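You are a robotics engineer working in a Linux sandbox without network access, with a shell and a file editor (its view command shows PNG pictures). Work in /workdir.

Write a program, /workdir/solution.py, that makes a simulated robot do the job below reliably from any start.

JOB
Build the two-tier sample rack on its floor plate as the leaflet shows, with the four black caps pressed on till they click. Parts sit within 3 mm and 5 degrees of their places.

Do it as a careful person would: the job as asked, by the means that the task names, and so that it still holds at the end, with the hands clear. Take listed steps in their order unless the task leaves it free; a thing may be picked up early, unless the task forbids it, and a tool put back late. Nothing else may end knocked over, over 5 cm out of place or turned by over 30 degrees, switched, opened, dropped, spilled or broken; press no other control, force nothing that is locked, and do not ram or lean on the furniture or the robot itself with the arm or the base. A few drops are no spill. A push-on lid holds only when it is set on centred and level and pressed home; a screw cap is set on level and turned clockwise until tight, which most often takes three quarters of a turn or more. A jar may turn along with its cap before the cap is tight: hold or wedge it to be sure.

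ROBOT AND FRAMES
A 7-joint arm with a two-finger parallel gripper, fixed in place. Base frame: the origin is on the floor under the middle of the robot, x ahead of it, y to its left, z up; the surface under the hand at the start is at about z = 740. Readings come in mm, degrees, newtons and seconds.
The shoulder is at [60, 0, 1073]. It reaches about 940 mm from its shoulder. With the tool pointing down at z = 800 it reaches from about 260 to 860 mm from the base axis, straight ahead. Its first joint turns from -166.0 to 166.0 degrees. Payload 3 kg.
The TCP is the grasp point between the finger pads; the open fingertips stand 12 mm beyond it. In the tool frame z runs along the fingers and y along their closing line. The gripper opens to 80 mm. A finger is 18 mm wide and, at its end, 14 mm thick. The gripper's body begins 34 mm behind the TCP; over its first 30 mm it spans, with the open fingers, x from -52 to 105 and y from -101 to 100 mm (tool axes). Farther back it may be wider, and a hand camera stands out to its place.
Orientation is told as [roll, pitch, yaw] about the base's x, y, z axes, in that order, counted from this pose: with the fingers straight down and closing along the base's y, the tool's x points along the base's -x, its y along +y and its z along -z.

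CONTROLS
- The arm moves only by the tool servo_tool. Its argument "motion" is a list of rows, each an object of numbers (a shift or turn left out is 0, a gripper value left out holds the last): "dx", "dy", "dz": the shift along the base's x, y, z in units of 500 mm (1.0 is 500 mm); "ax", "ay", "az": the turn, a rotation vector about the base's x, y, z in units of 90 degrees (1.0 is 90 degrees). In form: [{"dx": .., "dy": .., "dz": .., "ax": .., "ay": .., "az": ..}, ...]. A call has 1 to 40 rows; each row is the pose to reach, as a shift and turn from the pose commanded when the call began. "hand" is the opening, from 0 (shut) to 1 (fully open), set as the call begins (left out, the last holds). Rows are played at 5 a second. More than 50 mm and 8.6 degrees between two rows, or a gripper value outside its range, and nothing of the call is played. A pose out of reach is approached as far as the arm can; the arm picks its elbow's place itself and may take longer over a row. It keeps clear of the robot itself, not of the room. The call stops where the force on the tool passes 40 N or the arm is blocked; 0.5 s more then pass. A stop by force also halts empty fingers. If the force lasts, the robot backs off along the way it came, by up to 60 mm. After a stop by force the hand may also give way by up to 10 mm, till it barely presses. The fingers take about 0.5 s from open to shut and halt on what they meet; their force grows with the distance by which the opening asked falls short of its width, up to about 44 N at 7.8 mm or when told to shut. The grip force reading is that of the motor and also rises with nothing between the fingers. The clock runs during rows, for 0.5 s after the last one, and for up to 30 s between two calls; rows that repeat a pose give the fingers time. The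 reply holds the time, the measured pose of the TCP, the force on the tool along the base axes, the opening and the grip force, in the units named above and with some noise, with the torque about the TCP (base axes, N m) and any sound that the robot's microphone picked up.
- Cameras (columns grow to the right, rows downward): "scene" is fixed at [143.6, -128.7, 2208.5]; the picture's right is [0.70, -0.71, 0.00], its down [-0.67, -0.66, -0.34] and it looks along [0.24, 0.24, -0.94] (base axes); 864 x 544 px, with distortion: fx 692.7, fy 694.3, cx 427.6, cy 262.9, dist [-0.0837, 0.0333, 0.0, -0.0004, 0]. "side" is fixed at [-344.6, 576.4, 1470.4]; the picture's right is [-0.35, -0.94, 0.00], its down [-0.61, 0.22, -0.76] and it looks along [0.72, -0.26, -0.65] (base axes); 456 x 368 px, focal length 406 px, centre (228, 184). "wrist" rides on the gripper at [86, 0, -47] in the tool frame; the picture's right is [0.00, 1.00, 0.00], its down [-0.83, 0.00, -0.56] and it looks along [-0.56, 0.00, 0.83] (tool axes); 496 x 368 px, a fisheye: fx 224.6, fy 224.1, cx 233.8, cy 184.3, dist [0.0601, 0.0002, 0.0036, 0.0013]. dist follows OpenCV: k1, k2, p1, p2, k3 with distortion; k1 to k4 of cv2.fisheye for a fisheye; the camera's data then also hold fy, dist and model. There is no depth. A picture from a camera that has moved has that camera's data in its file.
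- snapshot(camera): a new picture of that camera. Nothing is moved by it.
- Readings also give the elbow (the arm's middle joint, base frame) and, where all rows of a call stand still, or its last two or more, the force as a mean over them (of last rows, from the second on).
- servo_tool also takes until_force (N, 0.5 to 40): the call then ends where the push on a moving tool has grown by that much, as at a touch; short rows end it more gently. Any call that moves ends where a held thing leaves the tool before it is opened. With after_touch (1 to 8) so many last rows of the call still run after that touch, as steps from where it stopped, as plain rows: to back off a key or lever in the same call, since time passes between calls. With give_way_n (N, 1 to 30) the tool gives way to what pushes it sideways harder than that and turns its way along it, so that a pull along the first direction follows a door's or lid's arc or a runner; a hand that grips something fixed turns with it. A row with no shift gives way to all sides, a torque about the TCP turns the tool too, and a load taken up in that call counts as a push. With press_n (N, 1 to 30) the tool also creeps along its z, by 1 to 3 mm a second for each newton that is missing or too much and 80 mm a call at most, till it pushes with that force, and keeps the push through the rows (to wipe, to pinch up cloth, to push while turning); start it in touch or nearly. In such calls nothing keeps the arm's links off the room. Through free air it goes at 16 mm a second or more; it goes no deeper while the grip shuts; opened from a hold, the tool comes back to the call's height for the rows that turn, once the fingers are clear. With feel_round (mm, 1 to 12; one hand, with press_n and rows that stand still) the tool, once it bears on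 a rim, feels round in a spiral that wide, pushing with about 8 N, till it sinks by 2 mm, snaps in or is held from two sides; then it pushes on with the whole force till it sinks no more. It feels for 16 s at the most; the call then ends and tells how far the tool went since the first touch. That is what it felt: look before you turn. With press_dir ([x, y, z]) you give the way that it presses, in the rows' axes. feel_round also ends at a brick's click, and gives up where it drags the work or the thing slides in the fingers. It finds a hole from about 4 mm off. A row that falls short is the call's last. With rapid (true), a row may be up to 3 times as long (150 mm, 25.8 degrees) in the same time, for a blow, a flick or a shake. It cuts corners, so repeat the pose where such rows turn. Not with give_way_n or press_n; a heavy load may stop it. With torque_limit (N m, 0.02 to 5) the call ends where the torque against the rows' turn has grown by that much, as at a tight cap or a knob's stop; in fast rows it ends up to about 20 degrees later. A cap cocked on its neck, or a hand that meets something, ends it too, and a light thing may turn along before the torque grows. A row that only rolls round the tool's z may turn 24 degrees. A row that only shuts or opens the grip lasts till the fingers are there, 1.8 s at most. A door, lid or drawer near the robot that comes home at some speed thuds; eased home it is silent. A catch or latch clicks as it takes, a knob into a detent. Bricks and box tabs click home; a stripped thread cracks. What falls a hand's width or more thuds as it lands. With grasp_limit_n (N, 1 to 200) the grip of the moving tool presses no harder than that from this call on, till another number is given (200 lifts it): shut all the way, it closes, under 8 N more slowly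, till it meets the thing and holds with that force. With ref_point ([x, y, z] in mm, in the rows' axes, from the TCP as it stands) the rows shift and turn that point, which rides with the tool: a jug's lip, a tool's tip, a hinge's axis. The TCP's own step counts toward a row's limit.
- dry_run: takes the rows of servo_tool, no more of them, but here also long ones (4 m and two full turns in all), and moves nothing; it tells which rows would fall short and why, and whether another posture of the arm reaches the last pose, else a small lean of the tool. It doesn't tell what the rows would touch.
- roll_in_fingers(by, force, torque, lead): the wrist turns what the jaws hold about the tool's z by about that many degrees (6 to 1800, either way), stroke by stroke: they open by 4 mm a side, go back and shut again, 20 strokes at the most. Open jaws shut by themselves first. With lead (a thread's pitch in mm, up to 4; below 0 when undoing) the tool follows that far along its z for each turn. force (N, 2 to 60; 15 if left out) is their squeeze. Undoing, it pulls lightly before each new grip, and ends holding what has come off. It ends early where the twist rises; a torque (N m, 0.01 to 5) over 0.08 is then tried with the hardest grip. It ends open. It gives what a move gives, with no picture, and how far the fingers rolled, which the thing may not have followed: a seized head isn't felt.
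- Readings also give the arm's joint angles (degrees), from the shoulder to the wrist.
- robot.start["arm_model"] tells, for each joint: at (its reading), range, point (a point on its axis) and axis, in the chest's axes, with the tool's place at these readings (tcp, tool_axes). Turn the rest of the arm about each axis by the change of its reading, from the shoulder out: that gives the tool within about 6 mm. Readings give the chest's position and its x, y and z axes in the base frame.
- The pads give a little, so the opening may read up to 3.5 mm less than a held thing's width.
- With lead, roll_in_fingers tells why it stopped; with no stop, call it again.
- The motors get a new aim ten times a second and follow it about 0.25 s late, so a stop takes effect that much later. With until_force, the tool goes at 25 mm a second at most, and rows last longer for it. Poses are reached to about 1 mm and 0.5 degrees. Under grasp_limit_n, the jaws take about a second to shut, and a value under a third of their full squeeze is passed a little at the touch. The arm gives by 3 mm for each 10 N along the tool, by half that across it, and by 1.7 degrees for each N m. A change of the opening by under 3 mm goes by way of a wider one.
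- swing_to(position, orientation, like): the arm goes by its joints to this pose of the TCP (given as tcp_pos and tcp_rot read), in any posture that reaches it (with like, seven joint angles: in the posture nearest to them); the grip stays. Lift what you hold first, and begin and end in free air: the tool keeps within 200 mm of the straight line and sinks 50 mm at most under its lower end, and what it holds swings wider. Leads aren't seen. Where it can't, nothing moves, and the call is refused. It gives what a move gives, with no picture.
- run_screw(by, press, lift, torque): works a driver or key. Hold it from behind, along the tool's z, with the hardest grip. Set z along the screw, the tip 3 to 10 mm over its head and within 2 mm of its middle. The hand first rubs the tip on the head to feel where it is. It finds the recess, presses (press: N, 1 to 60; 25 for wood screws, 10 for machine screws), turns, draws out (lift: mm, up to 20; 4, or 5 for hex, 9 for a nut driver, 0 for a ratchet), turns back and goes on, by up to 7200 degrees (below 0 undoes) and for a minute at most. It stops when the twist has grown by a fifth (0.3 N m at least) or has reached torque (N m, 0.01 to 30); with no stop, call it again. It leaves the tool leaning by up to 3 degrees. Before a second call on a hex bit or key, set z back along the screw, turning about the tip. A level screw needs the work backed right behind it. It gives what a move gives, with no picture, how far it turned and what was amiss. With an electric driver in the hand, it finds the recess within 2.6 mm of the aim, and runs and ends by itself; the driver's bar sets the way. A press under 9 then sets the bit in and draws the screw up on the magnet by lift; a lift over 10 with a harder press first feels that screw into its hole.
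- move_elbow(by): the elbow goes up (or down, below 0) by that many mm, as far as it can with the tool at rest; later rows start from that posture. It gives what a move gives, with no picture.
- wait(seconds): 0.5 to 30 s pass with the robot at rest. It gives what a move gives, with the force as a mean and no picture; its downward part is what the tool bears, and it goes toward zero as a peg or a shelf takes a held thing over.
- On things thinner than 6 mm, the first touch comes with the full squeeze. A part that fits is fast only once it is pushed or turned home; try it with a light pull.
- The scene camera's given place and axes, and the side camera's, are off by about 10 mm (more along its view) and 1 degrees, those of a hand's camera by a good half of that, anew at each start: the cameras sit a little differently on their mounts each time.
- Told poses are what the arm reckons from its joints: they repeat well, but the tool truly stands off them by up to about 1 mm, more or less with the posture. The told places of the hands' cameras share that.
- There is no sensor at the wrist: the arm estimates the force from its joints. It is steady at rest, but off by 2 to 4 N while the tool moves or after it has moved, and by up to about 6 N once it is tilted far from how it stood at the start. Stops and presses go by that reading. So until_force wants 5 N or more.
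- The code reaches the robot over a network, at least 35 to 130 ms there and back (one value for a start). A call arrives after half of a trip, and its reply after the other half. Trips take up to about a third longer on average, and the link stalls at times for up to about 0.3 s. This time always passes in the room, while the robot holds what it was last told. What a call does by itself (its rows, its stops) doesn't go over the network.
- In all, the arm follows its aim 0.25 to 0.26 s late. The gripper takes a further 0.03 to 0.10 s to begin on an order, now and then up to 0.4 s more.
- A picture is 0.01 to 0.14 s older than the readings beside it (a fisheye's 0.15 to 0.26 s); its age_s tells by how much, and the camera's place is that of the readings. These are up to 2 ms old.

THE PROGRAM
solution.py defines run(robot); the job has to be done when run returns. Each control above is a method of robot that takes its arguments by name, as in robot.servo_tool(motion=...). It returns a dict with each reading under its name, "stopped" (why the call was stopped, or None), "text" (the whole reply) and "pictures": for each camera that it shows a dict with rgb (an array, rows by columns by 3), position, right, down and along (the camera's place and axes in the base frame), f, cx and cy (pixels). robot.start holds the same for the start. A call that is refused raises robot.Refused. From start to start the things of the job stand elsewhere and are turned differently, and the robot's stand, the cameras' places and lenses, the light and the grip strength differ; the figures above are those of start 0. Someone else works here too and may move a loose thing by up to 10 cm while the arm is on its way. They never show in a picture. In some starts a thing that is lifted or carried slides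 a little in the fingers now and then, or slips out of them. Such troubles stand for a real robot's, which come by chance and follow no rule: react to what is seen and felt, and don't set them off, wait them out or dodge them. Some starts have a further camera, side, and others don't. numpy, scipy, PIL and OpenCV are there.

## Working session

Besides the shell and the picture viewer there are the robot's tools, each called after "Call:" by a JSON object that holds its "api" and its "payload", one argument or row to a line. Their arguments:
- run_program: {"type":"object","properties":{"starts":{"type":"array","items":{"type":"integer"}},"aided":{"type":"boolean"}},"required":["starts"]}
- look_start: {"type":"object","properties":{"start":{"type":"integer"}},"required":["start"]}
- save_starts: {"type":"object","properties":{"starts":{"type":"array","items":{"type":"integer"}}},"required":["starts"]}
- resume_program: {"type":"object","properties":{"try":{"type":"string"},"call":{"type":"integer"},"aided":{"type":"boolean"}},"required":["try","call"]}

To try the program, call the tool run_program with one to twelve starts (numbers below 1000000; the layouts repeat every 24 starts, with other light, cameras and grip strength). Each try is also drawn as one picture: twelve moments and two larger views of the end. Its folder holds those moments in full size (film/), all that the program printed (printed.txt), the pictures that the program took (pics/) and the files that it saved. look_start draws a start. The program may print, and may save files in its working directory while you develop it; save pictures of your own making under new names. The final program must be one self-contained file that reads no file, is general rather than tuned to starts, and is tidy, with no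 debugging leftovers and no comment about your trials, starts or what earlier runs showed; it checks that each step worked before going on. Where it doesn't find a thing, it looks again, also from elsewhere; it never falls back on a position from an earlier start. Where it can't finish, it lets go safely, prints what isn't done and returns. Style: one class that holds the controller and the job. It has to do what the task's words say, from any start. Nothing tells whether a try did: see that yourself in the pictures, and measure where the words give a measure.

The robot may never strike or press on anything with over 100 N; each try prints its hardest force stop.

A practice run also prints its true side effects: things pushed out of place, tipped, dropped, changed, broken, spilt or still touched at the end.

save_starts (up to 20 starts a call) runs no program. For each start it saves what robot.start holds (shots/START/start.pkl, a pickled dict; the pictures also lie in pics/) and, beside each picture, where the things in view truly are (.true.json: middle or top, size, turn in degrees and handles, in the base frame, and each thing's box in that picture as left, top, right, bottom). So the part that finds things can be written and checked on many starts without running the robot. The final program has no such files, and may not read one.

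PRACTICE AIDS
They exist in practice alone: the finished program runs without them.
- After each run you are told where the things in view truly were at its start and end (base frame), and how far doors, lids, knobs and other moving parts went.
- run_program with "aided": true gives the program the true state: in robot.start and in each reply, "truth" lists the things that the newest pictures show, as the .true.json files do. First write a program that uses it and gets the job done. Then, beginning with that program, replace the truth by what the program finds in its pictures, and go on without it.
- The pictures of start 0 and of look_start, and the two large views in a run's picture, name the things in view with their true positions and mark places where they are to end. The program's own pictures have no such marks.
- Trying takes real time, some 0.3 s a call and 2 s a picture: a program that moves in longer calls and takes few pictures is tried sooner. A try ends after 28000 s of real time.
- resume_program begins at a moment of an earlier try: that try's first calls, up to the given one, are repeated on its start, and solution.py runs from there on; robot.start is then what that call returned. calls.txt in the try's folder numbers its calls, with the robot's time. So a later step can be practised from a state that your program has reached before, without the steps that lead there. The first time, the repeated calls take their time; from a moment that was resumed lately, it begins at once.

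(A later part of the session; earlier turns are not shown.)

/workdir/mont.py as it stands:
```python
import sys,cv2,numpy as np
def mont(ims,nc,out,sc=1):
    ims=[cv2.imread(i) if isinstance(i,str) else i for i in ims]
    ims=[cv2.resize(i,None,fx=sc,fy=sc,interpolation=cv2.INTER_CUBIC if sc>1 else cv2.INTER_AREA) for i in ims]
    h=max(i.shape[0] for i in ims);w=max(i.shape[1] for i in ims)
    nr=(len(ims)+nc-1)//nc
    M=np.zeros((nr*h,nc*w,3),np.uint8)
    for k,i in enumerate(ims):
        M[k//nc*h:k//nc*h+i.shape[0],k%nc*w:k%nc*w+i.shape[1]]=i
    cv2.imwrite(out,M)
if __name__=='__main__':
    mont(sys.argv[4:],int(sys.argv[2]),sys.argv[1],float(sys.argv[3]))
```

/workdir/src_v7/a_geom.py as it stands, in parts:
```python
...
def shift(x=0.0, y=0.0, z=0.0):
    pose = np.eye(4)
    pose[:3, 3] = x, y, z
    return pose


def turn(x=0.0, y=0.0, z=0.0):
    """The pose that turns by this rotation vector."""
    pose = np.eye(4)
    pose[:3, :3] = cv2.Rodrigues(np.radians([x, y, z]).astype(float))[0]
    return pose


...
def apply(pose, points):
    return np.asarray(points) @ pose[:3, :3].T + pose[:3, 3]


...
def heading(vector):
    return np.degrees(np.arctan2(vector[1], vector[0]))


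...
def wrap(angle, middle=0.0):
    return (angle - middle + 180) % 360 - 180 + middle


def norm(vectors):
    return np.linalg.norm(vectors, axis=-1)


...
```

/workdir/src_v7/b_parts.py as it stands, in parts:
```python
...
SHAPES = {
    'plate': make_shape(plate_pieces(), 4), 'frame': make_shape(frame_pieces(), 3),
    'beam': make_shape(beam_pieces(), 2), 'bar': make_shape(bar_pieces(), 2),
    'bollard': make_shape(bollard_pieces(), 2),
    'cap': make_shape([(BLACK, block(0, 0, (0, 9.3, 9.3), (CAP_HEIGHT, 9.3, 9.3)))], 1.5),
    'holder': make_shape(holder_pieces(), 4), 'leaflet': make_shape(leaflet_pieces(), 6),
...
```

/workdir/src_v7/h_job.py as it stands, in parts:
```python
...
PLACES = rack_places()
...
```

```bash
cd /workdir; cat src/g_plan.py
```

```text
# ---------------------------------------------------------------- the arm

UP, DOWN = np.array([0.0, 0.0, 1.0]), turn(0, 180)
SHOULDER = np.array([60.0, 0.0, 1073.0])
UPPER_ARM, FOREARM, WRIST_BACK, WRIST_ASIDE = 326.6, 392.8, 210.0, 88.0
UPPER_ARM_KINK, FOREARM_KINK, MID_YAW = 14.6, 12.1, 45.0
# The last stretch of the way to a part, which the hand goes along its fingers.
RUN_IN = 45.0


def tool_pose(reading):
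    pose = shift(*reading['tcp_pos'])
    pose[:3, :3] = Rotation.from_euler('xyz', reading['tcp_rot'], degrees=True).as_matrix()
    return pose @ DOWN


def polar(tool):
    """A tool pose as seen from the shoulder: radius, bearing, height, two leans and yaw."""
    offset = tool[:2, 3] - SHOULDER[:2]
    local = turn(0, 0, -heading(offset)) @ tool @ DOWN
    lean = unit(np.cross(UP, local[:3, 2])) * tilt(local)
    yaw = wrap(heading((turn(*-lean) @ local)[:3, 0]), posture(tool).twist)
    return np.r_[norm(offset), heading(offset), tool[2, 3], lean[:2], yaw]


def from_polar(radius, bearing, z, lean_aside=0.0, lean_inward=0.0, yaw=0.0):
    return (shift(*SHOULDER[:2]) @ turn(0, 0, bearing) @ shift(radius, 0, z)
            @ turn(lean_aside, lean_inward) @ turn(0, 0, yaw) @ DOWN)


def span(tools):
    """How near the wrist can be to the shoulder at these tool poses."""
    behind = tools[..., :3, 3] - WRIST_BACK * tools[..., :3, 2] - SHOULDER
    return norm(behind - WRIST_ASIDE * across(behind, tools[..., :3, 2]))


def corner_angle(one, other, opposite):
    """The angle between two sides of a triangle."""
    return np.degrees(np.arccos(np.clip((one ** 2 + other ** 2 - opposite ** 2) / (2 * one * other), -1, 1)))


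def posture(tools):
    """With the elbow on top: the wrist as seen from the shoulder, the axes of the forearm and of the wrist's
    hinge, and how far the wrist is bent and the tool twisted."""
    axis = tools[..., :3, 2]
    behind = tools[..., :3, 3] - WRIST_BACK * axis - SHOULDER
    aside = ahead = unit(np.cross(axis, np.cross(UP, behind)))
    for _ in range(3):
        wrist = behind - WRIST_ASIDE * aside
        dip = np.radians(corner_angle(norm(wrist), FOREARM, UPPER_ARM) + FOREARM_KINK)[..., None]
        forearm = np.cos(dip) * unit(wrist) - np.sin(dip) * across(UP, unit(wrist))
        aside = across(forearm + 0.6 * ramp(dot(forearm, axis), 0.8, 0.95)[..., None] * ahead, axis)
    bend = heading([dot(forearm, axis), dot(forearm, aside) * np.sign(dot(aside, ahead))])
    twist = wrap(heading([-dot(aside, tools[..., :3, 0]), -dot(aside, tools[..., :3, 1])]), MID_YAW)
    return SimpleNamespace(wrist=wrist, forearm=forearm, hinge=np.cross(aside, axis), bend=bend, twist=twist)


def joint_angles(tool):
    arm = posture(tool)
    left = unit(np.cross(UP, arm.wrist))
    upper = heading([arm.wrist[2], norm(arm.wrist[:2])]) - corner_angle(norm(arm.wrist), UPPER_ARM, FOREARM)
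    elbow = 180 - corner_angle(UPPER_ARM, FOREARM, norm(arm.wrist)) + UPPER_ARM_KINK + FOREARM_KINK
    roll = heading([left @ arm.hinge, np.cross(left, arm.hinge) @ arm.forearm])
    return np.array([heading(arm.wrist), upper - UPPER_ARM_KINK, 0, elbow, roll, arm.bend, -arm.twist])


def strain(tools):
    """How awkward these tool poses are for the arm; infinite where they are out of reach."""
    arm, length, lean = posture(tools), span(tools), 180 - tilt(tools)
    twist, farthest = abs(arm.twist - MID_YAW), np.maximum(length, span(tools @ shift(0, 0, -RUN_IN)))
    cost = (lean / 30 + 0.3 * ramp(length, 230, 185) + 0.3 * ramp(farthest, 690, 716) + 0.4 * ramp(twist, 120, 158)
            + ramp(lean, 15, 30) * (2 * ramp(arm.bend, 35, 10) + ramp(twist, 120, 158)))
    possible = (185 < length) & (farthest < 716) & (lean < 62) & (twist < 158) & (arm.bend > np.minimum(lean - 20, 10))
    return np.where(possible & (arm.bend < 170), cost, np.inf)


def into_reach(tool, nearest=220, farthest=712):
    """The pose, moved toward the robot or away from it till it is well within reach."""
    outward = unit(tool[:2, 3] - SHOULDER[:2])
    for _ in range(100):
        length = span(tool)
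        if nearest < length < farthest:
            break
        tool = shift(*outward * (4 if length < 400 else -4)) @ tool
    return tool


def arm_balls(tool):
    """The middles and radii of balls that make up the wrist and the forearm, which bulges along the wrist's hinge."""
    arm = posture(tool)
    balls = np.array([(back, 0, 60) for back in (0, 60, 120, 180, 240)] + [(0, 82, 50), (60, 85, 40), (120, 70, 45)])
    return SHOULDER + arm.wrist + balls[:, :2] @ [-arm.forearm, arm.hinge], balls[:, 2]


# ---------------------------------------------------------------- room

AMPLE = 12.0


def obstacles(bodies):
    """The points along the bodies' edges, and the bodies that have wide faces."""
    points = np.vstack([apply(pose, shape.points) for shape, pose in bodies])
    cells = np.round(points / 2.5).astype(int) @ (1, 2000, 4000000)
    return SimpleNamespace(points=points[np.unique(cells, return_index=True)[1]],
                           boards=[(shape, pose) for shape, pose in bodies if shape.radius > 120])


def near_to(points, corners):
    """Those of the points that lie near the box round the corners."""
    return points[((points > corners.min(0) - AMPLE) & (points < corners.max(0) + AMPLE)).all(1)]


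def room(shape, poses, around):
    """About the least gap, up to an ample one, that a shape keeps from the obstacles in these poses."""
    points, gap = near_to(around.points, np.vstack([apply(pose, shape.corners) for pose in poses])), AMPLE
    for pose in poses:
        gap = distance(shape, near_to(apply(inverse(pose), points), shape.corners)).min(initial=gap)
        for board, at in around.boards:
            gap = distance(board, near_to(apply(inverse(at) @ pose, shape.points), board.corners)).min(initial=gap)
        if gap < 0:
            break
    return gap


def hand_room(tool, opening, around):
    """The least gap that the hand and the arm have at this pose, and the hand as it draws back or rises from there."""
    hand = hand_shape(round(opening))
    if apply(tool, hand.corners)[:, 2].min() < BENCH_Z + 1.5:
        return 0.0
    middles, radii = arm_balls(tool)
    high = around.points[around.points[:, 2] > middles[:, 2].min() - 90]
    gaps = [norm(high[:, None] - middles).min(0, initial=np.inf)]
    gaps += [distance(board, apply(inverse(at), middles)) for board, at in around.boards]
    poses = [tool @ shift(0, 0, -length) for length in (0, 8, 20, 35, 55, 80, 110, 150, 200, 260)]
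    poses += [shift(0, 0, length) @ tool for length in (10, 25, 45, 70, 100, 140, 190) if tilt(tool) < 175]
    return min((np.min(gaps, axis=0) - radii).min() - 10, room(hand, poses, around))


def is_covered(kind, pose, bodies):
    """Whether one of the bodies lies over a part."""
    points = apply(pose, SHAPES[kind].points[::2])
    eye = points.mean(0) + 1e5 * UP
    return (cast_all(bodies, eye, unit(points - eye))[0] < norm(points - eye) - 3).mean() > 0.06


# ---------------------------------------------------------------- grasps

RELEASE = 9.0
# The turns in which a part is set down on its way to standing upright, the last stage first.
# A cap that is set on its edge and a bar that is set on its end tip over to upright.
STAGES = {
    'frame': [[turn()], [turn(0, -90), turn(0, 79)], [turn(90), turn(-90)]],
    'beam': [[turn()], [turn(0, 90)], [turn(90), turn(-90)]],
    'bar': [[turn(), turn(90)], [turn(0, 180)], [turn(0, 90), turn(0, -90)]],
    'bollard': [[turn()], [turn(0, 90)], [turn(0, 180)]],
    'cap': [[turn(), turn(0, 15)], [turn(0, 90), turn(0, 105)], [turn(0, 180)]],
}


def holds(kind):
    """Where the fingers can close on a part: point, closing axis, width and cost (over 1: no hold to build with)."""
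    if kind == 'frame':
        return ([((0, y, 89), 0, 12, abs(y) / 80) for y in (0, -12, 12, -24, 24)]
                + [((0, y, z), axis, 17.6, 1.2)
                   for y in (-POST_Y, POST_Y) for z in range(10, 96, 6) for axis in (0, 1)])
    if kind == 'beam':
        return ([((x, 0, 12), 1, 12, abs(abs(x) - 20) / 70) for x in range(-60, 61, 20)]
                + [((x, 0, 9), 1, 12, 1.6) for x in (-85, 85)]
                + [((x, y, 9), 2, 18, 1.2 + abs(x) / 100) for x in (0, -50, 50, -58, 58, -85, 85) for y in (-3, 3)])
    if kind == 'bar':
        sections = (0, 11.5, 0, 26, 0), (0, 6, 0, 24, 1.2), (-4, 8, 2, 16, 1.2), (4, 8, 2, 16, 1.2)
        return [((x, y, z), axis, width, cost + abs(y) / 40)
                for y in (0, -15, 15, -30, 30, -45, 45) for x, z, axis, width, cost in sections]
    if kind == 'bollard':
        return [((0, 0, z), 1, 20, abs(z - 34) / 50) for z in (12, 17, 22, 28, 34)] + [((0, 0, 23), 2, 46, 1.5)]
    return [((0, 0, z), 1, 19, cost) for z, cost in ((21, 0), (15, 1.2), (9, 1.2))] + [((0, 0, 12), 2, 24, 1.5)]


@lru_cache(maxsize=None)
def grasps(kind):
    """The poses of the tool in a part's frame in which it can hold the part, with the openings that fit round it."""
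    shape, found = SHAPES[kind], []
    caps = [(SHAPES['cap'], shift(0, y, TIER)) for y in (-POST_Y, POST_Y) if kind == 'frame']
    pad, part = box(np.linspace(-8, 8, 5), [0], np.linspace(-6, 11, 8)), obstacles([(shape, np.eye(4))] + caps)
    ways = product(holds(kind), (0, 180), range(0, 360, 15), range(0, 13, 3))
    for (point, axis, width, cost), flip, lean, back in ways:
        closing = [turn(0, 0, 90), turn(), turn(90)][axis] @ turn(0, 0, flip)
        pose = shift(*point) @ closing @ turn(0, lean) @ DOWN @ shift(0, 0, -back)
        layers = [pad + (0, side * (width / 2 + depth), 0) for depth in (-1.5, 0.6) for side in (-1, 1)]
        shares = (distance(shape, apply(pose, np.vstack(layers))) < 0).reshape(4, -1).mean(1)
        if shares[:2].min() > 0.2 and not shares[2:].any():
            openings = [wide for wide in (width + 18, width + 10) if room(hand_shape(round(wide)), [pose], part) > 1.5]
            if width + 10 in openings:
                found.append(SimpleNamespace(
                    pose=pose, width=width, openings=openings, exact=cost < 1 and tilt(pose) > 148,
                    cost=cost + back / 30 + ramp(shares[:2].min(), 0.5, 0.1)))
    return found


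def on_bench(kind, spots, rests):
    """Poses of a part on these spots of the bench, in these turns and facing every way."""
    shape = SHAPES[kind]
    rests = [rest @ shift(*-shape.middle) for rest in rests]
    return [shift(*spot - UP * apply(rest, shape.corners)[:, 2].min()) @ turn(0, 0, yaw) @ rest
            for spot, rest, yaw in product(spots, rests, range(0, 360, 30))]


def settled(kind, pose):
    """The pose in which a part that is set down on the bench like this comes to rest."""
    return set_level(kind, pose, 0) if kind == 'cap' else pose


def pose_costs(tools, tried):
    """The strain of tool poses, more for those that were tried before, and their twists."""
    costs, twists = np.full(tools.shape[:-2], np.inf), np.zeros(tools.shape[:-2])
    lowest = (tools[..., 2, :3] @ hand_shape(20).corners.T).min(-1) + tools[..., 2, 3]
    above = (tilt(tools) > 118) & (lowest > BENCH_Z + 2)
    times = sum((abs(tools[above] - pose) < (0.3, 0.3, 0.3, 10)).all((1, 2)) for pose in tried)
    costs[above] = strain(tools[above]) + np.take([0, 0.7, 3, np.inf], times, mode='clip')
    twists[above] = posture(tools[above]).twist
    return costs, twists


def plan_transfer(kind, pose, ends, bodies, tried=(), exact=False, end_cost=lambda end: 0.0):
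    """The best way to take a part from its pose and to set it down in one of the ends, or None.

    It is made of a grasp, the tool's pose when it takes the part, the hand's opening before that, and the end.
    """
    options, around = [grasp for grasp in grasps(kind) if grasp.exact or not exact], obstacles(bodies)
    starts, ends = np.array(like_poses(kind, pose)), np.array(ends)
    takes, puts = (poses[:, None] @ [grasp.pose for grasp in options] for poses in (starts, ends))
    (take_cost, take_twist), (put_cost, put_twist) = pose_costs(takes, tried), pose_costs(puts, tried)
    costs = (np.array([grasp.cost for grasp in options]) + take_cost[:, None] + put_cost
             + (abs(take_twist[:, None] - put_twist) + abs(put_twist - MID_YAW)) / 900 + tilt(ends)[:, None] / 20)
    openings, checked, judged = {}, set(), set()

    def tightness(tool, opening):
        gap = hand_room(tool, opening, around)
        return 1.5 * ramp(gap, AMPLE, 2) ** 2 if gap > 2 else np.inf

    while costs.min() < np.inf:
        start, end, number = np.unravel_index(costs.argmin(), costs.shape)
        grasp = options[number]
        if (start, number) not in openings:
            cost, openings[start, number] = min((tightness(takes[start, number], opening) + 0.1 * rank, opening)
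                                                for rank, opening in enumerate(grasp.openings))
            costs[start, :, number] += cost
        elif (end, number) not in checked:
            checked.add((end, number))
            costs[:, end, number] += tightness(puts[end, number], grasp.width + RELEASE)
        elif end not in judged:
            judged.add(end)
            costs[:, end] += end_cost(ends[end])
        else:
            return SimpleNamespace(grasp=grasp, tool=takes[start, number], opening=openings[start, number],
                                   end=ends[end], cost=costs[start, end, number])
    return None


def plan_aside(kind, pose, spots, bodies, tried=()):
    """A transfer to one of the spots that stands a part upright, or else brings it a stage nearer to that."""
    around, later = obstacles(bodies), []

    def end_cost(end):
        if room(SHAPES[kind], [end], around) < 8:
            return np.inf
        sequel = later and plan_transfer(kind, settled(kind, end), later, bodies)
        return sequel.cost / 2 if sequel else np.inf if later else 0.0

    for rests in STAGES[kind]:
        plan = plan_transfer(kind, pose, on_bench(kind, spots, rests), bodies, tried, end_cost=end_cost)
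        if plan:
            return plan
        later += on_bench(kind, spots, rests)
    return None


def plan_lift(kind, pose, bodies):
    """The best way just to lift a part out from between the bodies, or None."""
    ends = like_poses(kind, shift(0, 0, 1) @ pose)
    return None if is_covered(kind, pose, bodies) else plan_transfer(kind, pose, ends, bodies)


def fingertips_on(point):
    """Tool poses, leaning and facing every way, that set the tips of the shut fingers on a point."""
    tools = []
    for aside, inward, yaw in product((0, -20, 20), (0, -20, 20, -30, 30, -38, -43, -48), range(0, 360, 30)):
        tool = from_polar(0, heading(point - SHOULDER), 0, aside, inward, yaw)
        tips = apply(tool, box((-9, 9), (-14, 14), [12]))
        if abs(tool[2, 1]) < 0.2:
            tools.append(shift(*point - tips[tips[:, 2] < tips[:, 2].min() + 1].mean(0)) @ tool)
    return np.array(tools)


def touch_point(shape, pose):
    """The point on top of a part at which to drag it: its middle, or its near side where that is hardly in reach."""
    half, inward = 0.6 * (shape.corners.max(0) - shape.middle), apply(inverse(pose), SHOULDER) - shape.middle
    point = apply(pose, shape.middle + np.clip(inward, -half, half) * (norm(inward) > 940))
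    return point + UP * (200 - cast(shape, pose, point + 200 * UP, -UP[None])[0].clip(0, 200))


def plan_drag(kind, pose, bodies, tried, accept):
    """The tool's first and last pose to draw a flat part under the fingertips to where it can be lifted, or None."""
    def usable(tools):
        costs = pose_costs(tools, tried)[0]
        return (tools[n] for n in np.argsort(costs) if costs[n] < np.inf and hand_room(tools[n], 0, around) > 3)

    def strokes(pull):
        for most, start in product((1, 25), starts):
            alike = np.trace(tools[:, :3, :3] @ start[:3, :3].T, axis1=1, axis2=2) > 1 + 2 * np.cos(np.radians(most))
            yield from ((start, end) for end in usable(shift(*pull) @ tools[alike]))

    shape, around, plans = SHAPES[kind], obstacles(bodies), []
    top = touch_point(shape, pose)
    if kind == 'frame' or top[2] > BENCH_Z + 40:
        return None
    tools = fingertips_on(top)
    starts = list(usable(tools))
    for length in (25, 50, 80, 120, 170):
        for way in range(0, 360, 30):
            pull = turn(0, 0, way)[:3, 0] * length
            path = [shift(*pull * share + 3 * UP) @ pose for share in np.linspace(0, 1, length // 10)[1:]]
            stroke = accept(path[-1]) and room(shape, path, around) > 1.5 and next(strokes(pull), None)
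            lift = stroke and plan_lift(kind, shift(*pull) @ pose, bodies)
            if lift:
                plans.append((lift.cost + strain(stroke[0]) + length / 50, stroke))
        if any(cost < strain(starts[0]) + length / 30 for cost, _ in plans):
            break
    return min(plans, key=lambda plan: plan[0], default=(None, None))[1]


# ---------------------------------------------------------------- routes

def height_map(things, held):
    """The heights that a travelling hand has to clear, in cells of 10 mm. A loose frame is given a wide berth."""
    frames_known = sum(thing.kind == 'frame' for thing in things) == KIT['frame']
    heights = np.full((300, 300), BENCH_Z + (45 if frames_known else 130), np.float32)
    for thing in (thing for thing in things if thing is not held):
        points = apply(thing.pose, SHAPES[thing.kind].points)
        margin = 11 if thing.kind == 'frame' and thing.place is None else 3
        for top in np.linspace(points[:, 2].max(), BENCH_Z, 12 if thing.kind == 'leaflet' else 1):
            upper = points[points[:, 2] > (top - 30 if thing.kind == 'leaflet' else 0)]
            hull = cv2.convexHull((upper[:, 1::-1] / 10 + 150).astype(np.int32))
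            stamp = cv2.fillConvexPoly(np.zeros_like(heights), hull, float(top))
            heights = np.maximum(heights, cv2.polylines(stamp, [hull], True, float(top), 2 * margin + 1))
    return heights


def lift_needed(heights, tool, carried):
    """How far the tool has to rise for the arm, the hand and what it carries (points in the tool frame) to pass."""
    middles, radii = arm_balls(tool)
    skin = middles[:, None] + radii[:, None, None] * box((-2, -1, 0, 1, 2), (-2, -1, 0, 1, 2), [-1])
    points = np.vstack([apply(tool, carried), skin.reshape(-1, 3)])
    cells = np.clip(points[:, :2] / 10 + 150, 0, 299).astype(int)
    return max(0.0, (heights[cells[:, 0], cells[:, 1]] + 15 - points[:, 2]).max())


def route(start, goal, heights, carried):
    """Poses that lead round the robot from start to goal, over everything in between."""
    one, two = polar(start), polar(goal)
    count = int(max(abs(two - one) / (25, 2.5, 60, 7, 7, 7))) + 2
    steps = np.linspace(one, two, count)
    for step, _ in product(steps, range(2)):
        step[2] += lift_needed(heights, into_reach(from_polar(*step)), carried)
    levels = ndimage.maximum_filter1d(steps[:, 2], 3)
    steps[:, 2] = np.minimum(np.maximum.accumulate(levels), np.maximum.accumulate(levels[::-1])[::-1])
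    steps = np.vstack([np.linspace(one, steps[0], 5)[1:], steps[1:-1], np.linspace(steps[-1], two, 5)[:-1]])
    return [into_reach(from_polar(*step)) for step in steps] + [goal]


def viewpoint(camera_in_tool, target, side, slope, reach):
    """The tool pose in which the wrist camera looks down at the target from that side of the robot's bearing."""
    yaw = heading(target - SHOULDER) + side
    tool = turn(0, 0, yaw) @ turn(0, slope - 90 + tilt(camera_in_tool)) @ DOWN
    return into_reach(shift(*target - apply(tool @ camera_in_tool, (0, 0, reach))) @ tool, 265)


def spaced(start, poses, stride):
    """Poses along the lines from start through these poses, at most a stride and 8 degrees apart."""
    corners = [start] + list(poses)
    legs = [np.r_[b[:3, 3] - a[:3, 3], turn_between(a, b)] for a, b in zip(corners, corners[1:])]
    marks = np.cumsum([0] + [max(norm(leg[:3]) / stride, norm(leg[3:]) / min(8, stride), 1e-6) for leg in legs])
    stops = np.interp(np.linspace(0, marks[-1], int(np.ceil(marks[-1])) + 1)[1:], marks, range(len(marks))) - 1e-9
    return [nudge(corners[int(at)], legs[int(at)] * (at % 1), corners[int(at)][:3, 3]) for at in stops]
```

```bash
cd /workdir; python3 - <<'E'
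import ast,re,collections
s=open('solution.py').read();t=ast.parse(s)
words=collections.Counter(re.findall(r'\w+',s))
names=[n.name for n in ast.walk(t) if isinstance(n,ast.FunctionDef)]+[a.asname or a.name for n in ast.walk(t) if isinstance(n,(ast.Import,ast.ImportFrom)) for a in n.names]+[x.id for n in t.body if isinstance(n,ast.Assign) for x in ast.walk(n.targets[0]) if isinstance(x,ast.Name)]
print('unused',[n for n in names if words[n]<2])
for f in ast.walk(t):
    if isinstance(f,ast.FunctionDef):
        st={n.id for n in ast.walk(f) if isinstance(n,ast.Name) and isinstance(n.ctx,ast.Store)}|{a.arg for a in f.args.args}
        ld={n.id for n in ast.walk(f) if isinstance(n,ast.Name) and isinstance(n.ctx,ast.Load)}
        if st-ld-{'_','self'}: print(f.name,st-ld-{'_','self'})
E
md5sum solution.py; cp solution.py final_a.py
```

```text
unused ['run', '__init__']
colour_sums {'total'}
0dfdb72f4189b7378051f40c9c76794f  solution.py
```

Call:
{"api": "run_program", "payload": {
  "starts": [64,65,66,67,68,71]
}}

```text
start 64: the program ran to its end; ended at 1050 s after 523 calls; force stops 0; side effects: none; picture: runs/035_start64/film.png
truly, at the start (base frame, mm): rack floor plate middle [640.0, -50.0, 756.0], turned -90.0 degrees; end frame middle [644.0, 129.0, 808.0], turned 96.0 degrees; end frame middle [816.0, 230.0, 808.0], turned -57.0 degrees; rack beam middle [409.0, 59.0, 751.0], turned -89.0 degrees; rack beam middle [498.0, -225.0, 751.0], turned -93.0 degrees; deck bar middle [610.0, -419.0, 748.0], turned -122.0 degrees; deck bar middle [628.0, -281.0, 748.0], turned -75.0 degrees; deck bar middle [754.0, -449.0, 748.0], turned -58.0 degrees; end frame middle [640.0, 214.0, 808.0], turned -61.0 degrees; end frame middle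 [627.0, 410.0, 807.0], turned 2.0 degrees; rack beam middle [462.0, 40.0, 751.0], turned -96.0 degrees; rack beam middle [436.0, -186.0, 751.0], turned -96.0 degrees; deck bar middle [782.0, -195.0, 748.0], turned 175.0 degrees; deck bar middle [651.0, -591.0, 748.0], turned 61.0 degrees; deck bar middle [449.0, -399.0, 748.0], turned 133.0 degrees; guard bollard middle [493.0, 329.0, 763.0], turned -70.0 degrees
truly, at the end (base frame, mm): rack floor plate middle [640.0, -50.0, 756.0], turned -90.0 degrees; end frame middle [651.0, -154.0, 811.0], turned 90.0 degrees; end frame middle [651.0, 53.0, 811.0], turned -90.0 degrees; rack beam middle [701.0, -50.0, 930.0], turned -90.0 degrees; rack beam middle [701.0, -50.0, 830.0], turned -90.0 degrees; deck bar middle [650.0, -50.0, 831.0], turned -90.0 degrees; deck bar middle [650.0, 8.0, 831.0], turned -90.0 degrees; deck bar middle [650.0, -108.0, 931.0], turned -89.0 degrees; end frame middle [651.0, 53.0, 911.0], turned -90.0 degrees; end frame middle [651.0, -153.0, 911.0], turned 90.0 degrees; rack beam middle [601.0, -51.0, 930.0], turned -90.0 degrees; rack beam middle [601.0, -51.0, 830.0], turned -90.0 degrees; deck bar middle [649.0, -50.0, 931.0], turned 90.0 degrees; deck bar middle [649.0, 8.0, 931.0], turned 91.0 degrees; deck bar middle [650.0, -108.0, 831.0], turned 90.0 degrees; guard bollard middle [571.0, -160.0, 774.0], turned -122.0 degrees
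The rack is built.

start 65: the program ran to its end; ended at 1176 s after 565 calls; force stops 0; side effects: none; picture: runs/035_start65/film.png
truly, at the start (base frame, mm): rack floor plate middle [543.0, -162.0, 756.0], turned -93.0 degrees; end frame middle [565.0, 65.0, 815.0], turned -90.0 degrees; end frame middle [658.0, 89.0, 800.0], turned -6.0 degrees; rack beam middle [474.0, 13.0, 751.0], turned 178.0 degrees; rack beam middle [416.0, -252.0, 751.0], turned -97.0 degrees; deck bar middle [577.0, -359.0, 748.0], turned -70.0 degrees; deck bar middle [706.0, -470.0, 748.0], turned 39.0 degrees; deck bar middle [586.0, -466.0, 748.0], turned -75.0 degrees; end frame middle [518.0, 335.0, 800.0], turned -139.0 degrees; end frame middle [492.0, 157.0, 808.0], turned -51.0 degrees; rack beam middle [317.0, -64.0, 751.0], turned 91.0 degrees; rack beam middle [335.0, -370.0, 751.0], turned 75.0 degrees; deck bar middle [575.0, -594.0, 748.0], turned -110.0 degrees; deck bar middle [379.0, -620.0, 748.0], turned 91.0 degrees; deck bar middle [461.0, -454.0, 748.0], turned 11.0 degrees; guard bollard middle [728.0, 140.0, 763.0], turned -96.0 degrees
truly, at the end (base frame, mm): rack floor plate middle [543.0, -162.0, 756.0], turned -93.0 degrees; end frame middle [560.0, -59.0, 811.0], turned -93.0 degrees; end frame middle [547.0, -266.0, 811.0], turned 86.0 degrees; rack beam middle [603.0, -166.0, 930.0], turned 87.0 degrees; rack beam middle [503.0, -160.0, 930.0], turned -93.0 degrees; deck bar middle [548.0, -220.0, 831.0], turned -93.0 degrees; deck bar middle [552.0, -163.0, 931.0], turned 88.0 degrees; deck bar middle [555.0, -105.0, 831.0], turned -93.0 degrees; end frame middle [548.0, -266.0, 911.0], turned 86.0 degrees; end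 frame middle [559.0, -59.0, 911.0], turned -93.0 degrees; rack beam middle [503.0, -159.0, 830.0], turned 86.0 degrees; rack beam middle [604.0, -164.0, 830.0], turned 87.0 degrees; deck bar middle [548.0, -220.0, 931.0], turned -93.0 degrees; deck bar middle [555.0, -105.0, 931.0], turned 87.0 degrees; deck bar middle [553.0, -162.0, 831.0], turned 87.0 degrees; guard bollard middle [467.0, -267.0, 774.0], turned -130.0 degrees
The rack is built.

start 66: the program ran to its end; ended at 1073 s after 517 calls; force stops 0; side effects: none; picture: runs/035_start66/film.png
truly, at the start (base frame, mm): rack floor plate middle [587.0, 278.0, 756.0], turned -47.0 degrees; end frame middle [420.0, 429.0, 815.0], turned -48.0 degrees; end frame middle [378.0, 475.0, 815.0], turned -48.0 degrees; rack beam middle [395.0, 232.0, 751.0], turned -58.0 degrees; rack beam middle [531.0, 29.0, 751.0], turned -54.0 degrees; deck bar middle [734.0, 76.0, 748.0], turned -41.0 degrees; deck bar middle [748.0, -155.0, 748.0], turned -16.0 degrees; deck bar middle [922.0, 7.0, 748.0], turned 28.0 degrees; end frame middle [218.0, 538.0, 808.0], turned 57.0 degrees; end frame middle [311.0, 621.0, 808.0], turned -36.0 degrees; rack beam middle [334.0, 180.0, 751.0], turned 133.0 degrees; rack beam middle [571.0, -72.0, 751.0], turned -45.0 degrees; deck bar middle [760.0, 10.0, 748.0], turned -58.0 degrees; deck bar middle [831.0, -74.0, 748.0], turned -127.0 degrees; deck bar middle [881.0, -218.0, 748.0], turned -80.0 degrees; guard bollard middle [260.0, 288.0, 763.0], turned -158.0 degrees
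truly, at the end (base frame, mm): rack floor plate middle [587.0, 278.0, 756.0], turned -47.0 degrees; end frame middle [524.0, 360.0, 811.0], turned -47.0 degrees; end frame middle [665.0, 209.0, 811.0], turned 133.0 degrees; rack beam middle [631.0, 319.0, 830.0], turned -47.0 degrees; rack beam middle [632.0, 319.0, 930.0], turned -47.0 degrees; deck bar middle [555.0, 328.0, 931.0], turned -47.0 degrees; deck bar middle [594.0, 284.0, 831.0], turned -47.0 degrees; deck bar middle [554.0, 326.0, 831.0], turned 134.0 degrees; end frame middle [665.0, 209.0, 911.0], turned 133.0 degrees; end frame middle [524.0, 360.0, 911.0], turned -46.0 degrees; rack beam middle [558.0, 250.0, 830.0], turned 133.0 degrees; rack beam middle [558.0, 251.0, 930.0], turned -47.0 degrees; deck bar middle [595.0, 285.0, 931.0], turned -46.0 degrees; deck bar middle [633.0, 242.0, 831.0], turned -46.0 degrees; deck bar middle [634.0, 242.0, 931.0], turned -47.0 degrees; guard bollard middle [461.0, 310.0, 774.0], turned -168.0 degrees
Setback: a cap is not where it was.
The rack is built.

start 67: the program ran to its end; ended at 1187 s after 612 calls; force stops 0; side effects: none; picture: runs/035_start67/film.png
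truly, at the start (base frame, mm): rack floor plate middle [558.0, -68.0, 756.0], turned 94.0 degrees; end frame middle [515.0, 165.0, 815.0], turned -90.0 degrees; end frame middle [515.0, 227.0, 815.0], turned -90.0 degrees; rack beam middle [368.0, 142.0, 751.0], turned -86.0 degrees; rack beam middle [354.0, -139.0, 751.0], turned -89.0 degrees; deck bar middle [427.0, -288.0, 748.0], turned 178.0 degrees; deck bar middle [542.0, -258.0, 748.0], turned -102.0 degrees; deck bar middle [687.0, -401.0, 748.0], turned -126.0 degrees; end frame middle [515.0, 289.0, 815.0], turned -90.0 degrees; end frame middle [420.0, 425.0, 800.0], turned 117.0 degrees; rack beam middle [285.0, 191.0, 751.0], turned -88.0 degrees; rack beam middle [315.0, -73.0, 751.0], turned -90.0 degrees; deck bar middle [323.0, -296.0, 748.0], turned 92.0 degrees; deck bar middle [388.0, -432.0, 748.0], turned 161.0 degrees; deck bar middle [411.0, -574.0, 748.0], turned 115.0 degrees; guard bollard middle [421.0, 41.0, 763.0], turned -105.0 degrees
truly, at the end (base frame, mm): rack floor plate middle [558.0, -68.0, 756.0], turned 94.0 degrees; end frame middle [554.0, -172.0, 811.0], turned 94.0 degrees; end frame middle [541.0, 34.0, 811.0], turned -86.0 degrees; rack beam middle [497.0, -72.0, 830.0], turned -86.0 degrees; rack beam middle [497.0, -72.0, 930.0], turned -86.0 degrees; deck bar middle [547.0, -70.0, 831.0], turned -86.0 degrees; deck bar middle [552.0, -127.0, 831.0], turned -86.0 degrees; deck bar middle [547.0, -69.0, 931.0], turned -86.0 degrees; end frame middle [541.0, 34.0, 911.0], turned -86.0 degrees; end frame middle [554.0, -172.0, 911.0], turned 94.0 degrees; rack beam middle [597.0, -66.0, 830.0], turned -86.0 degrees; rack beam middle [596.0, -65.0, 930.0],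 turned 94.0 degrees; deck bar middle [544.0, -11.0, 831.0], turned 94.0 degrees; deck bar middle [543.0, -12.0, 931.0], turned -86.0 degrees; deck bar middle [551.0, -125.0, 931.0], turned 94.0 degrees; guard bollard middle [634.0, -173.0, 774.0], turned -116.0 degrees
Setback: a bollard did not go home.
Setback: a beam slipped out of the fingers.
The rack is built.

start 68: the program ran to its end; ended at 1079 s after 566 calls; force stops 0; side effects: none; picture: runs/035_start68/film.png
truly, at the start (base frame, mm): rack floor plate middle [529.0, -82.0, 756.0], turned -91.0 degrees; end frame middle [521.0, 106.0, 815.0], turned -87.0 degrees; end frame middle [347.0, 231.0, 800.0], turned 77.0 degrees; rack beam middle [352.0, -5.0, 751.0], turned -95.0 degrees; rack beam middle [310.0, -199.0, 751.0], turned -89.0 degrees; deck bar middle [502.0, -269.0, 748.0], turned 82.0 degrees; deck bar middle [561.0, -338.0, 748.0], turned -100.0 degrees; deck bar middle [318.0, -377.0, 748.0], turned 162.0 degrees; end frame middle [320.0, 315.0, 800.0], turned 92.0 degrees; end frame middle [568.0, 382.0, 808.0], turned -10.0 degrees; rack beam middle [280.0, 39.0, 751.0], turned 78.0 degrees; rack beam middle [252.0, -241.0, 751.0], turned -85.0 degrees; deck bar middle [392.0, -445.0, 748.0], turned -13.0 degrees; deck bar middle [584.0, -522.0, 748.0], turned 109.0 degrees; deck bar middle [300.0, -545.0, 748.0], turned -29.0 degrees; guard bollard middle [519.0, 388.0, 763.0], turned -83.0 degrees
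truly, at the end (base frame, mm): rack floor plate middle [529.0, -82.0, 756.0], turned -91.0 degrees; end frame middle [541.0, 21.0, 811.0], turned -91.0 degrees; end frame middle [537.0, -185.0, 811.0], turned 89.0 degrees; rack beam middle [489.0, -81.0, 830.0], turned -91.0 degrees; rack beam middle [589.0, -82.0, 830.0], turned -91.0 degrees; deck bar middle [539.0, -24.0, 831.0], turned 89.0 degrees; deck bar middle [538.0, -83.0, 831.0], turned -91.0 degrees; deck bar middle [537.0, -140.0, 931.0], turned -91.0 degrees; end frame middle [537.0, -186.0, 911.0], turned 89.0 degrees; end frame middle [541.0, 21.0, 911.0], turned -91.0 degrees; rack beam middle [489.0, -81.0, 930.0], turned 89.0 degrees; rack beam middle [589.0, -84.0, 930.0], turned -91.0 degrees; deck bar middle [537.0, -82.0, 931.0], turned 89.0 degrees; deck bar middle [538.0, -140.0, 831.0], turned 89.0 degrees; deck bar middle [539.0, -24.0, 931.0], turned 89.0 degrees; guard bollard middle [457.0, -191.0, 774.0], turned 128.0 degrees
Setback: the fingers missed a cap.
Setback: a pose was out of reach.
Setback: a pose was out of reach.
The rack is built.

start 71: the program ran to its end; ended at 1291 s after 616 calls; force stops 0; side effects: none; picture: runs/035_start71/film.png
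truly, at the start (base frame, mm): rack floor plate middle [490.0, -100.0, 756.0], turned -90.0 degrees; end frame middle [503.0, 99.0, 808.0], turned 56.0 degrees; end frame middle [521.0, 179.0, 815.0], turned -91.0 degrees; rack beam middle [298.0, -73.0, 751.0], turned -95.0 degrees; rack beam middle [386.0, -209.0, 751.0], turned 90.0 degrees; deck bar middle [540.0, -293.0, 748.0], turned -99.0 degrees; deck bar middle [649.0, -267.0, 748.0], turned -179.0 degrees; deck bar middle [622.0, -397.0, 748.0], turned 11.0 degrees; end frame middle [491.0, 383.0, 800.0], turned -78.0 degrees; end frame middle [523.0, 303.0, 815.0], turned -91.0 degrees; rack beam middle [253.0, -21.0, 751.0], turned -92.0 degrees; rack beam middle [318.0, -304.0, 751.0], turned 100.0 degrees; deck bar middle [468.0, -529.0, 748.0], turned -10.0 degrees; deck bar middle [393.0, -420.0, 748.0], turned -6.0 degrees; deck bar middle [359.0, -546.0, 748.0], turned 65.0 degrees; guard bollard middle [373.0, 444.0, 763.0], turned 102.0 degrees
truly, at the end (base frame, mm): rack floor plate middle [490.0, -100.0, 756.0], turned -90.0 degrees; end frame middle [501.0, -203.0, 811.0], turned 90.0 degrees; end frame middle [500.0, 4.0, 811.0], turned -90.0 degrees; rack beam middle [450.0, -99.0, 830.0], turned -90.0 degrees; rack beam middle [550.0, -99.0, 930.0], turned 90.0 degrees; deck bar middle [500.0, -158.0, 931.0], turned 90.0 degrees; deck bar middle [500.0, -100.0, 831.0], turned -90.0 degrees; deck bar middle [499.0, -42.0, 831.0], turned 90.0 degrees; end frame middle [500.0, -203.0, 911.0], turned 90.0 degrees; end frame middle [500.0, 4.0, 911.0], turned -90.0 degrees; rack beam middle [451.0, -99.0, 930.0], turned 90.0 degrees; rack beam middle [551.0, -100.0, 830.0], turned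 90.0 degrees; deck bar middle [500.0, -42.0, 931.0], turned 90.0 degrees; deck bar middle [499.0, -157.0, 831.0], turned 90.0 degrees; deck bar middle [500.0, -100.0, 931.0], turned 91.0 degrees; guard bollard middle [421.0, -210.0, 774.0], turned 20.0 degrees
Setback: the fingers missed a bar.
Setback: a bar slipped out of the fingers.
Setback: a bar slipped out of the fingers.
The rack is built.
```

```bash
cd /workdir; cat > chk.py <<'E'
# chk.py FILE : lines "name px py yaw ; x y z yaw ; ..." (true end places) against the rack's places
from dev import *
for line in open(sys.argv[1]):
    head,*parts=line.strip().split(';');name,*pl=head.split();x,y,a=map(float,pl);P=shift(x,y,740)@turn(0,0,a)
    M=np.array([apply(P@p,SHAPES[k].middle) for k,p in PLACES]);used=[];E=[];A=[]
    for part in parts:
        *c,yaw=map(float,part.split());n=norm(M-c).argmin();used.append(n);E.append(norm(M[n]-c));k=PLACES[n][0]
        d=wrap(yaw-heading((P@PLACES[n][1])[:3,0]));A.append(0 if k=='bollard' else abs(d) if k=='frame' else min(abs(d),180-abs(d)))
    print(name,len(set(used)),'places; worst %.1f mm (%s %d), %.0f deg; mean %.1f'%(max(E),PLACES[used[np.argmax(E)]][0],used[np.argmax(E)],max(A),np.mean(E)))
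E
cat > e35.txt <<'E'
64 640 -50 -90;651 -154 811 90;651 53 811 -90;701 -50 930 -90;701 -50 830 -90;650 -50 831 -90;650 8 831 -90;650 -108 931 -89;651 53 911 -90;651 -153 911 90;601 -51 930 -90;601 -51 830 -90;649 -50 931 90;649 8 931 91;650 -108 831 90;571 -160 774 0
65 543 -162 -93;560 -59 811 -93;547 -266 811 86;603 -166 930 87;503 -160 930 -93;548 -220 831 -93;552 -163 931 88;555 -105 831 -93;548 -266 911 86;559 -59 911 -93;503 -159 830 86;604 -164 830 87;548 -220 931 -93;555 -105 931 87;553 -162 831 87;467 -267 774 0
66 587 278 -47;524 360 811 -47;665 209 811 133;631 319 830 -47;632 319 930 -47;555 328 931 -47;594 284 831 -47;554 326 831 134;665 209 911 133;524 360 911 -46;558 250 830 133;558 251 930 -47;595 285 931 -46;633 242 831 -46;634 242 931 -47;461 310 774 0
67 558 -68 94;554 -172 811 94;541 34 811 -86;497 -72 830 -86;497 -72 930 -86;547 -70 831 -86;552 -127 831 -86;547 -69 931 -86;541 34 911 -86;554 -172 911 94;597 -66 830 -86;596 -65 930 94;544 -11 831 94;543 -12 931 -86;551 -125 931 94;634 -173 774 0
68 529 -82 -91;541 21 811 -91;537 -185 811 89;489 -81 830 -91;589 -82 830 -91;539 -24 831 89;538 -83 831 -91;537 -140 931 -91;537 -186 911 89;541 21 911 -91;489 -81 930 89;589 -84 930 -91;537 -82 931 89;538 -140 831 89;539 -24 931 89;457 -191 774 0
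71 490 -100 -90;501 -203 811 90;500 4 811 -90;450 -99 830 -90;550 -99 930 90;500 -158 931 90;500 -100 831 -90;499 -42 831 90;500 -203 911 90;500 4 911 -90;451 -99 930 90;551 -100 830 90;500 -42 931 90;499 -157 831 90;500 -100 931 91;421 -210 774 0
E
python3 chk.py e35.txt; cat > endp.py <<'E'
import sys,glob,cv2,numpy as np
ims=[]
for d in sorted(glob.glob('runs/'+sys.argv[1]+'*')):
    fs=sorted(glob.glob(d+'/pics/*_wrist.png'),key=lambda f:int(f.split('/')[-1].split('_')[0]))
    im=cv2.imread(fs[int(sys.argv[2]) if len(sys.argv)>2 else -3])[50:310,90:380];im=cv2.resize((255*(im/255)**.7).astype(np.uint8),None,fx=1.7,fy=1.7,interpolation=cv2.INTER_CUBIC)
    cv2.putText(im,d[9:]+' '+fs[-1].split('/')[-1][:3],(5,18),0,.6,(0,255,0),2);ims.append(im)
ims+=[0*ims[0]]*(-len(ims)%3)
cv2.imwrite('v/a.png',np.vstack([np.hstack(ims[i:i+3]) for i in range(0,len(ims),3)]))
E
python3 endp.py 035
```

```text
64 15 places; worst 1.5 mm (beam 12), 1 deg; mean 1.0
65 15 places; worst 2.1 mm (bar 8), 1 deg; mean 1.2
66 15 places; worst 1.5 mm (bar 7), 1 deg; mean 0.8
67 15 places; worst 2.0 mm (beam 12), 0 deg; mean 1.2
68 15 places; worst 2.1 mm (bar 13), 0 deg; mean 0.8
71 15 places; worst 1.5 mm (beam 12), 1 deg; mean 0.9
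```

View /workdir/v/a.png

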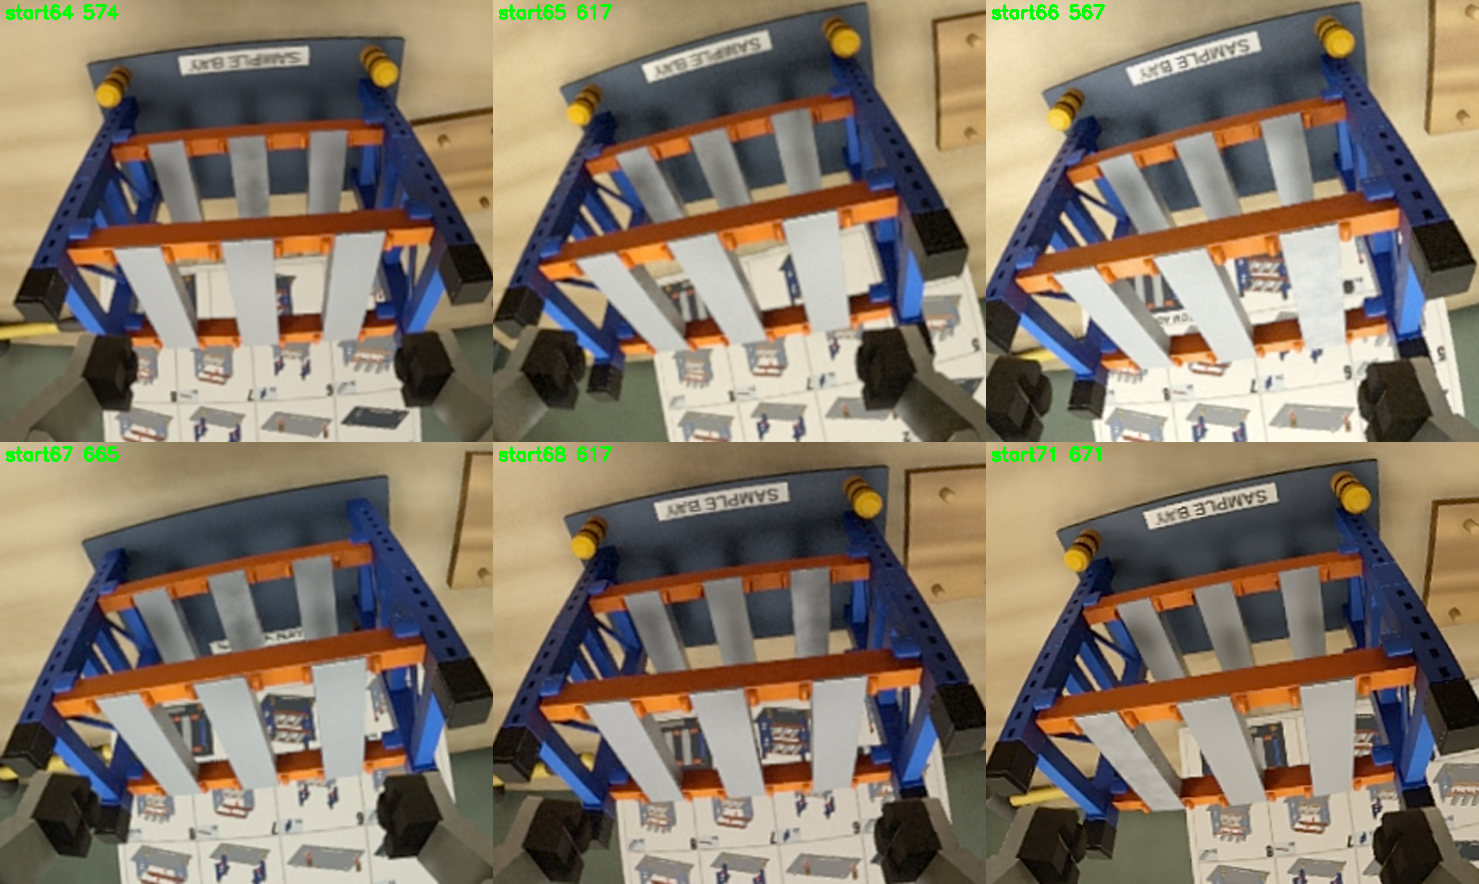

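```bash
cd /workdir; python3 endp.py 035 -2; awk '{print $1,$2,$4}' runs/035_start67/calls.txt | grep snapshot | sed -n 15,45p | tr '\n' ';'; ls runs/035_start67/pics/*_wrist.png | sed -n 16,46p | xargs -n1 basename | tr '\n' ' '
```

```text
33 46.5 snapshot;35 50.1 snapshot;38 87.2 snapshot;43 97.6 snapshot;50 109.3 snapshot;53 117.7 snapshot;58 128.0 snapshot;64 136.6 snapshot;71 151.6 snapshot;82 173.9 snapshot;89 185.8 snapshot;91 189.2 snapshot;93 191.1 snapshot;95 194.5 snapshot;98 199.1 snapshot;102 208.0 snapshot;104 211.4 snapshot;106 213.3 snapshot;108 216.6 snapshot;110 219.9 snapshot;114 231.0 snapshot;119 242.7 snapshot;126 254.6 snapshot;128 261.2 snapshot;133 272.1 snapshot;140 282.3 snapshot;155 301.4 snapshot;162 311.5 snapshot;178 331.5 snapshot;185 341.4 snapshot;201 364.8 snapshot;040_wrist.png 043_wrist.png 047_wrist.png 054_wrist.png 062_wrist.png 066_wrist.png 072_wrist.png 080_wrist.png 088_wrist.png 101_wrist.png 109_wrist.png 112_wrist.png 114_wrist.png 116_wrist.png 119_wrist.png 124_wrist.png 127_wrist.png 129_wrist.png 131_wrist.png 133_wrist.png 138_wrist.png 144_wrist.png 151_wrist.png 154_wrist.png 159_wrist.png 167_wrist.png 183_wrist.png 191_wrist.png 208_wrist.png 215_wrist.png 233_wrist.png 
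```

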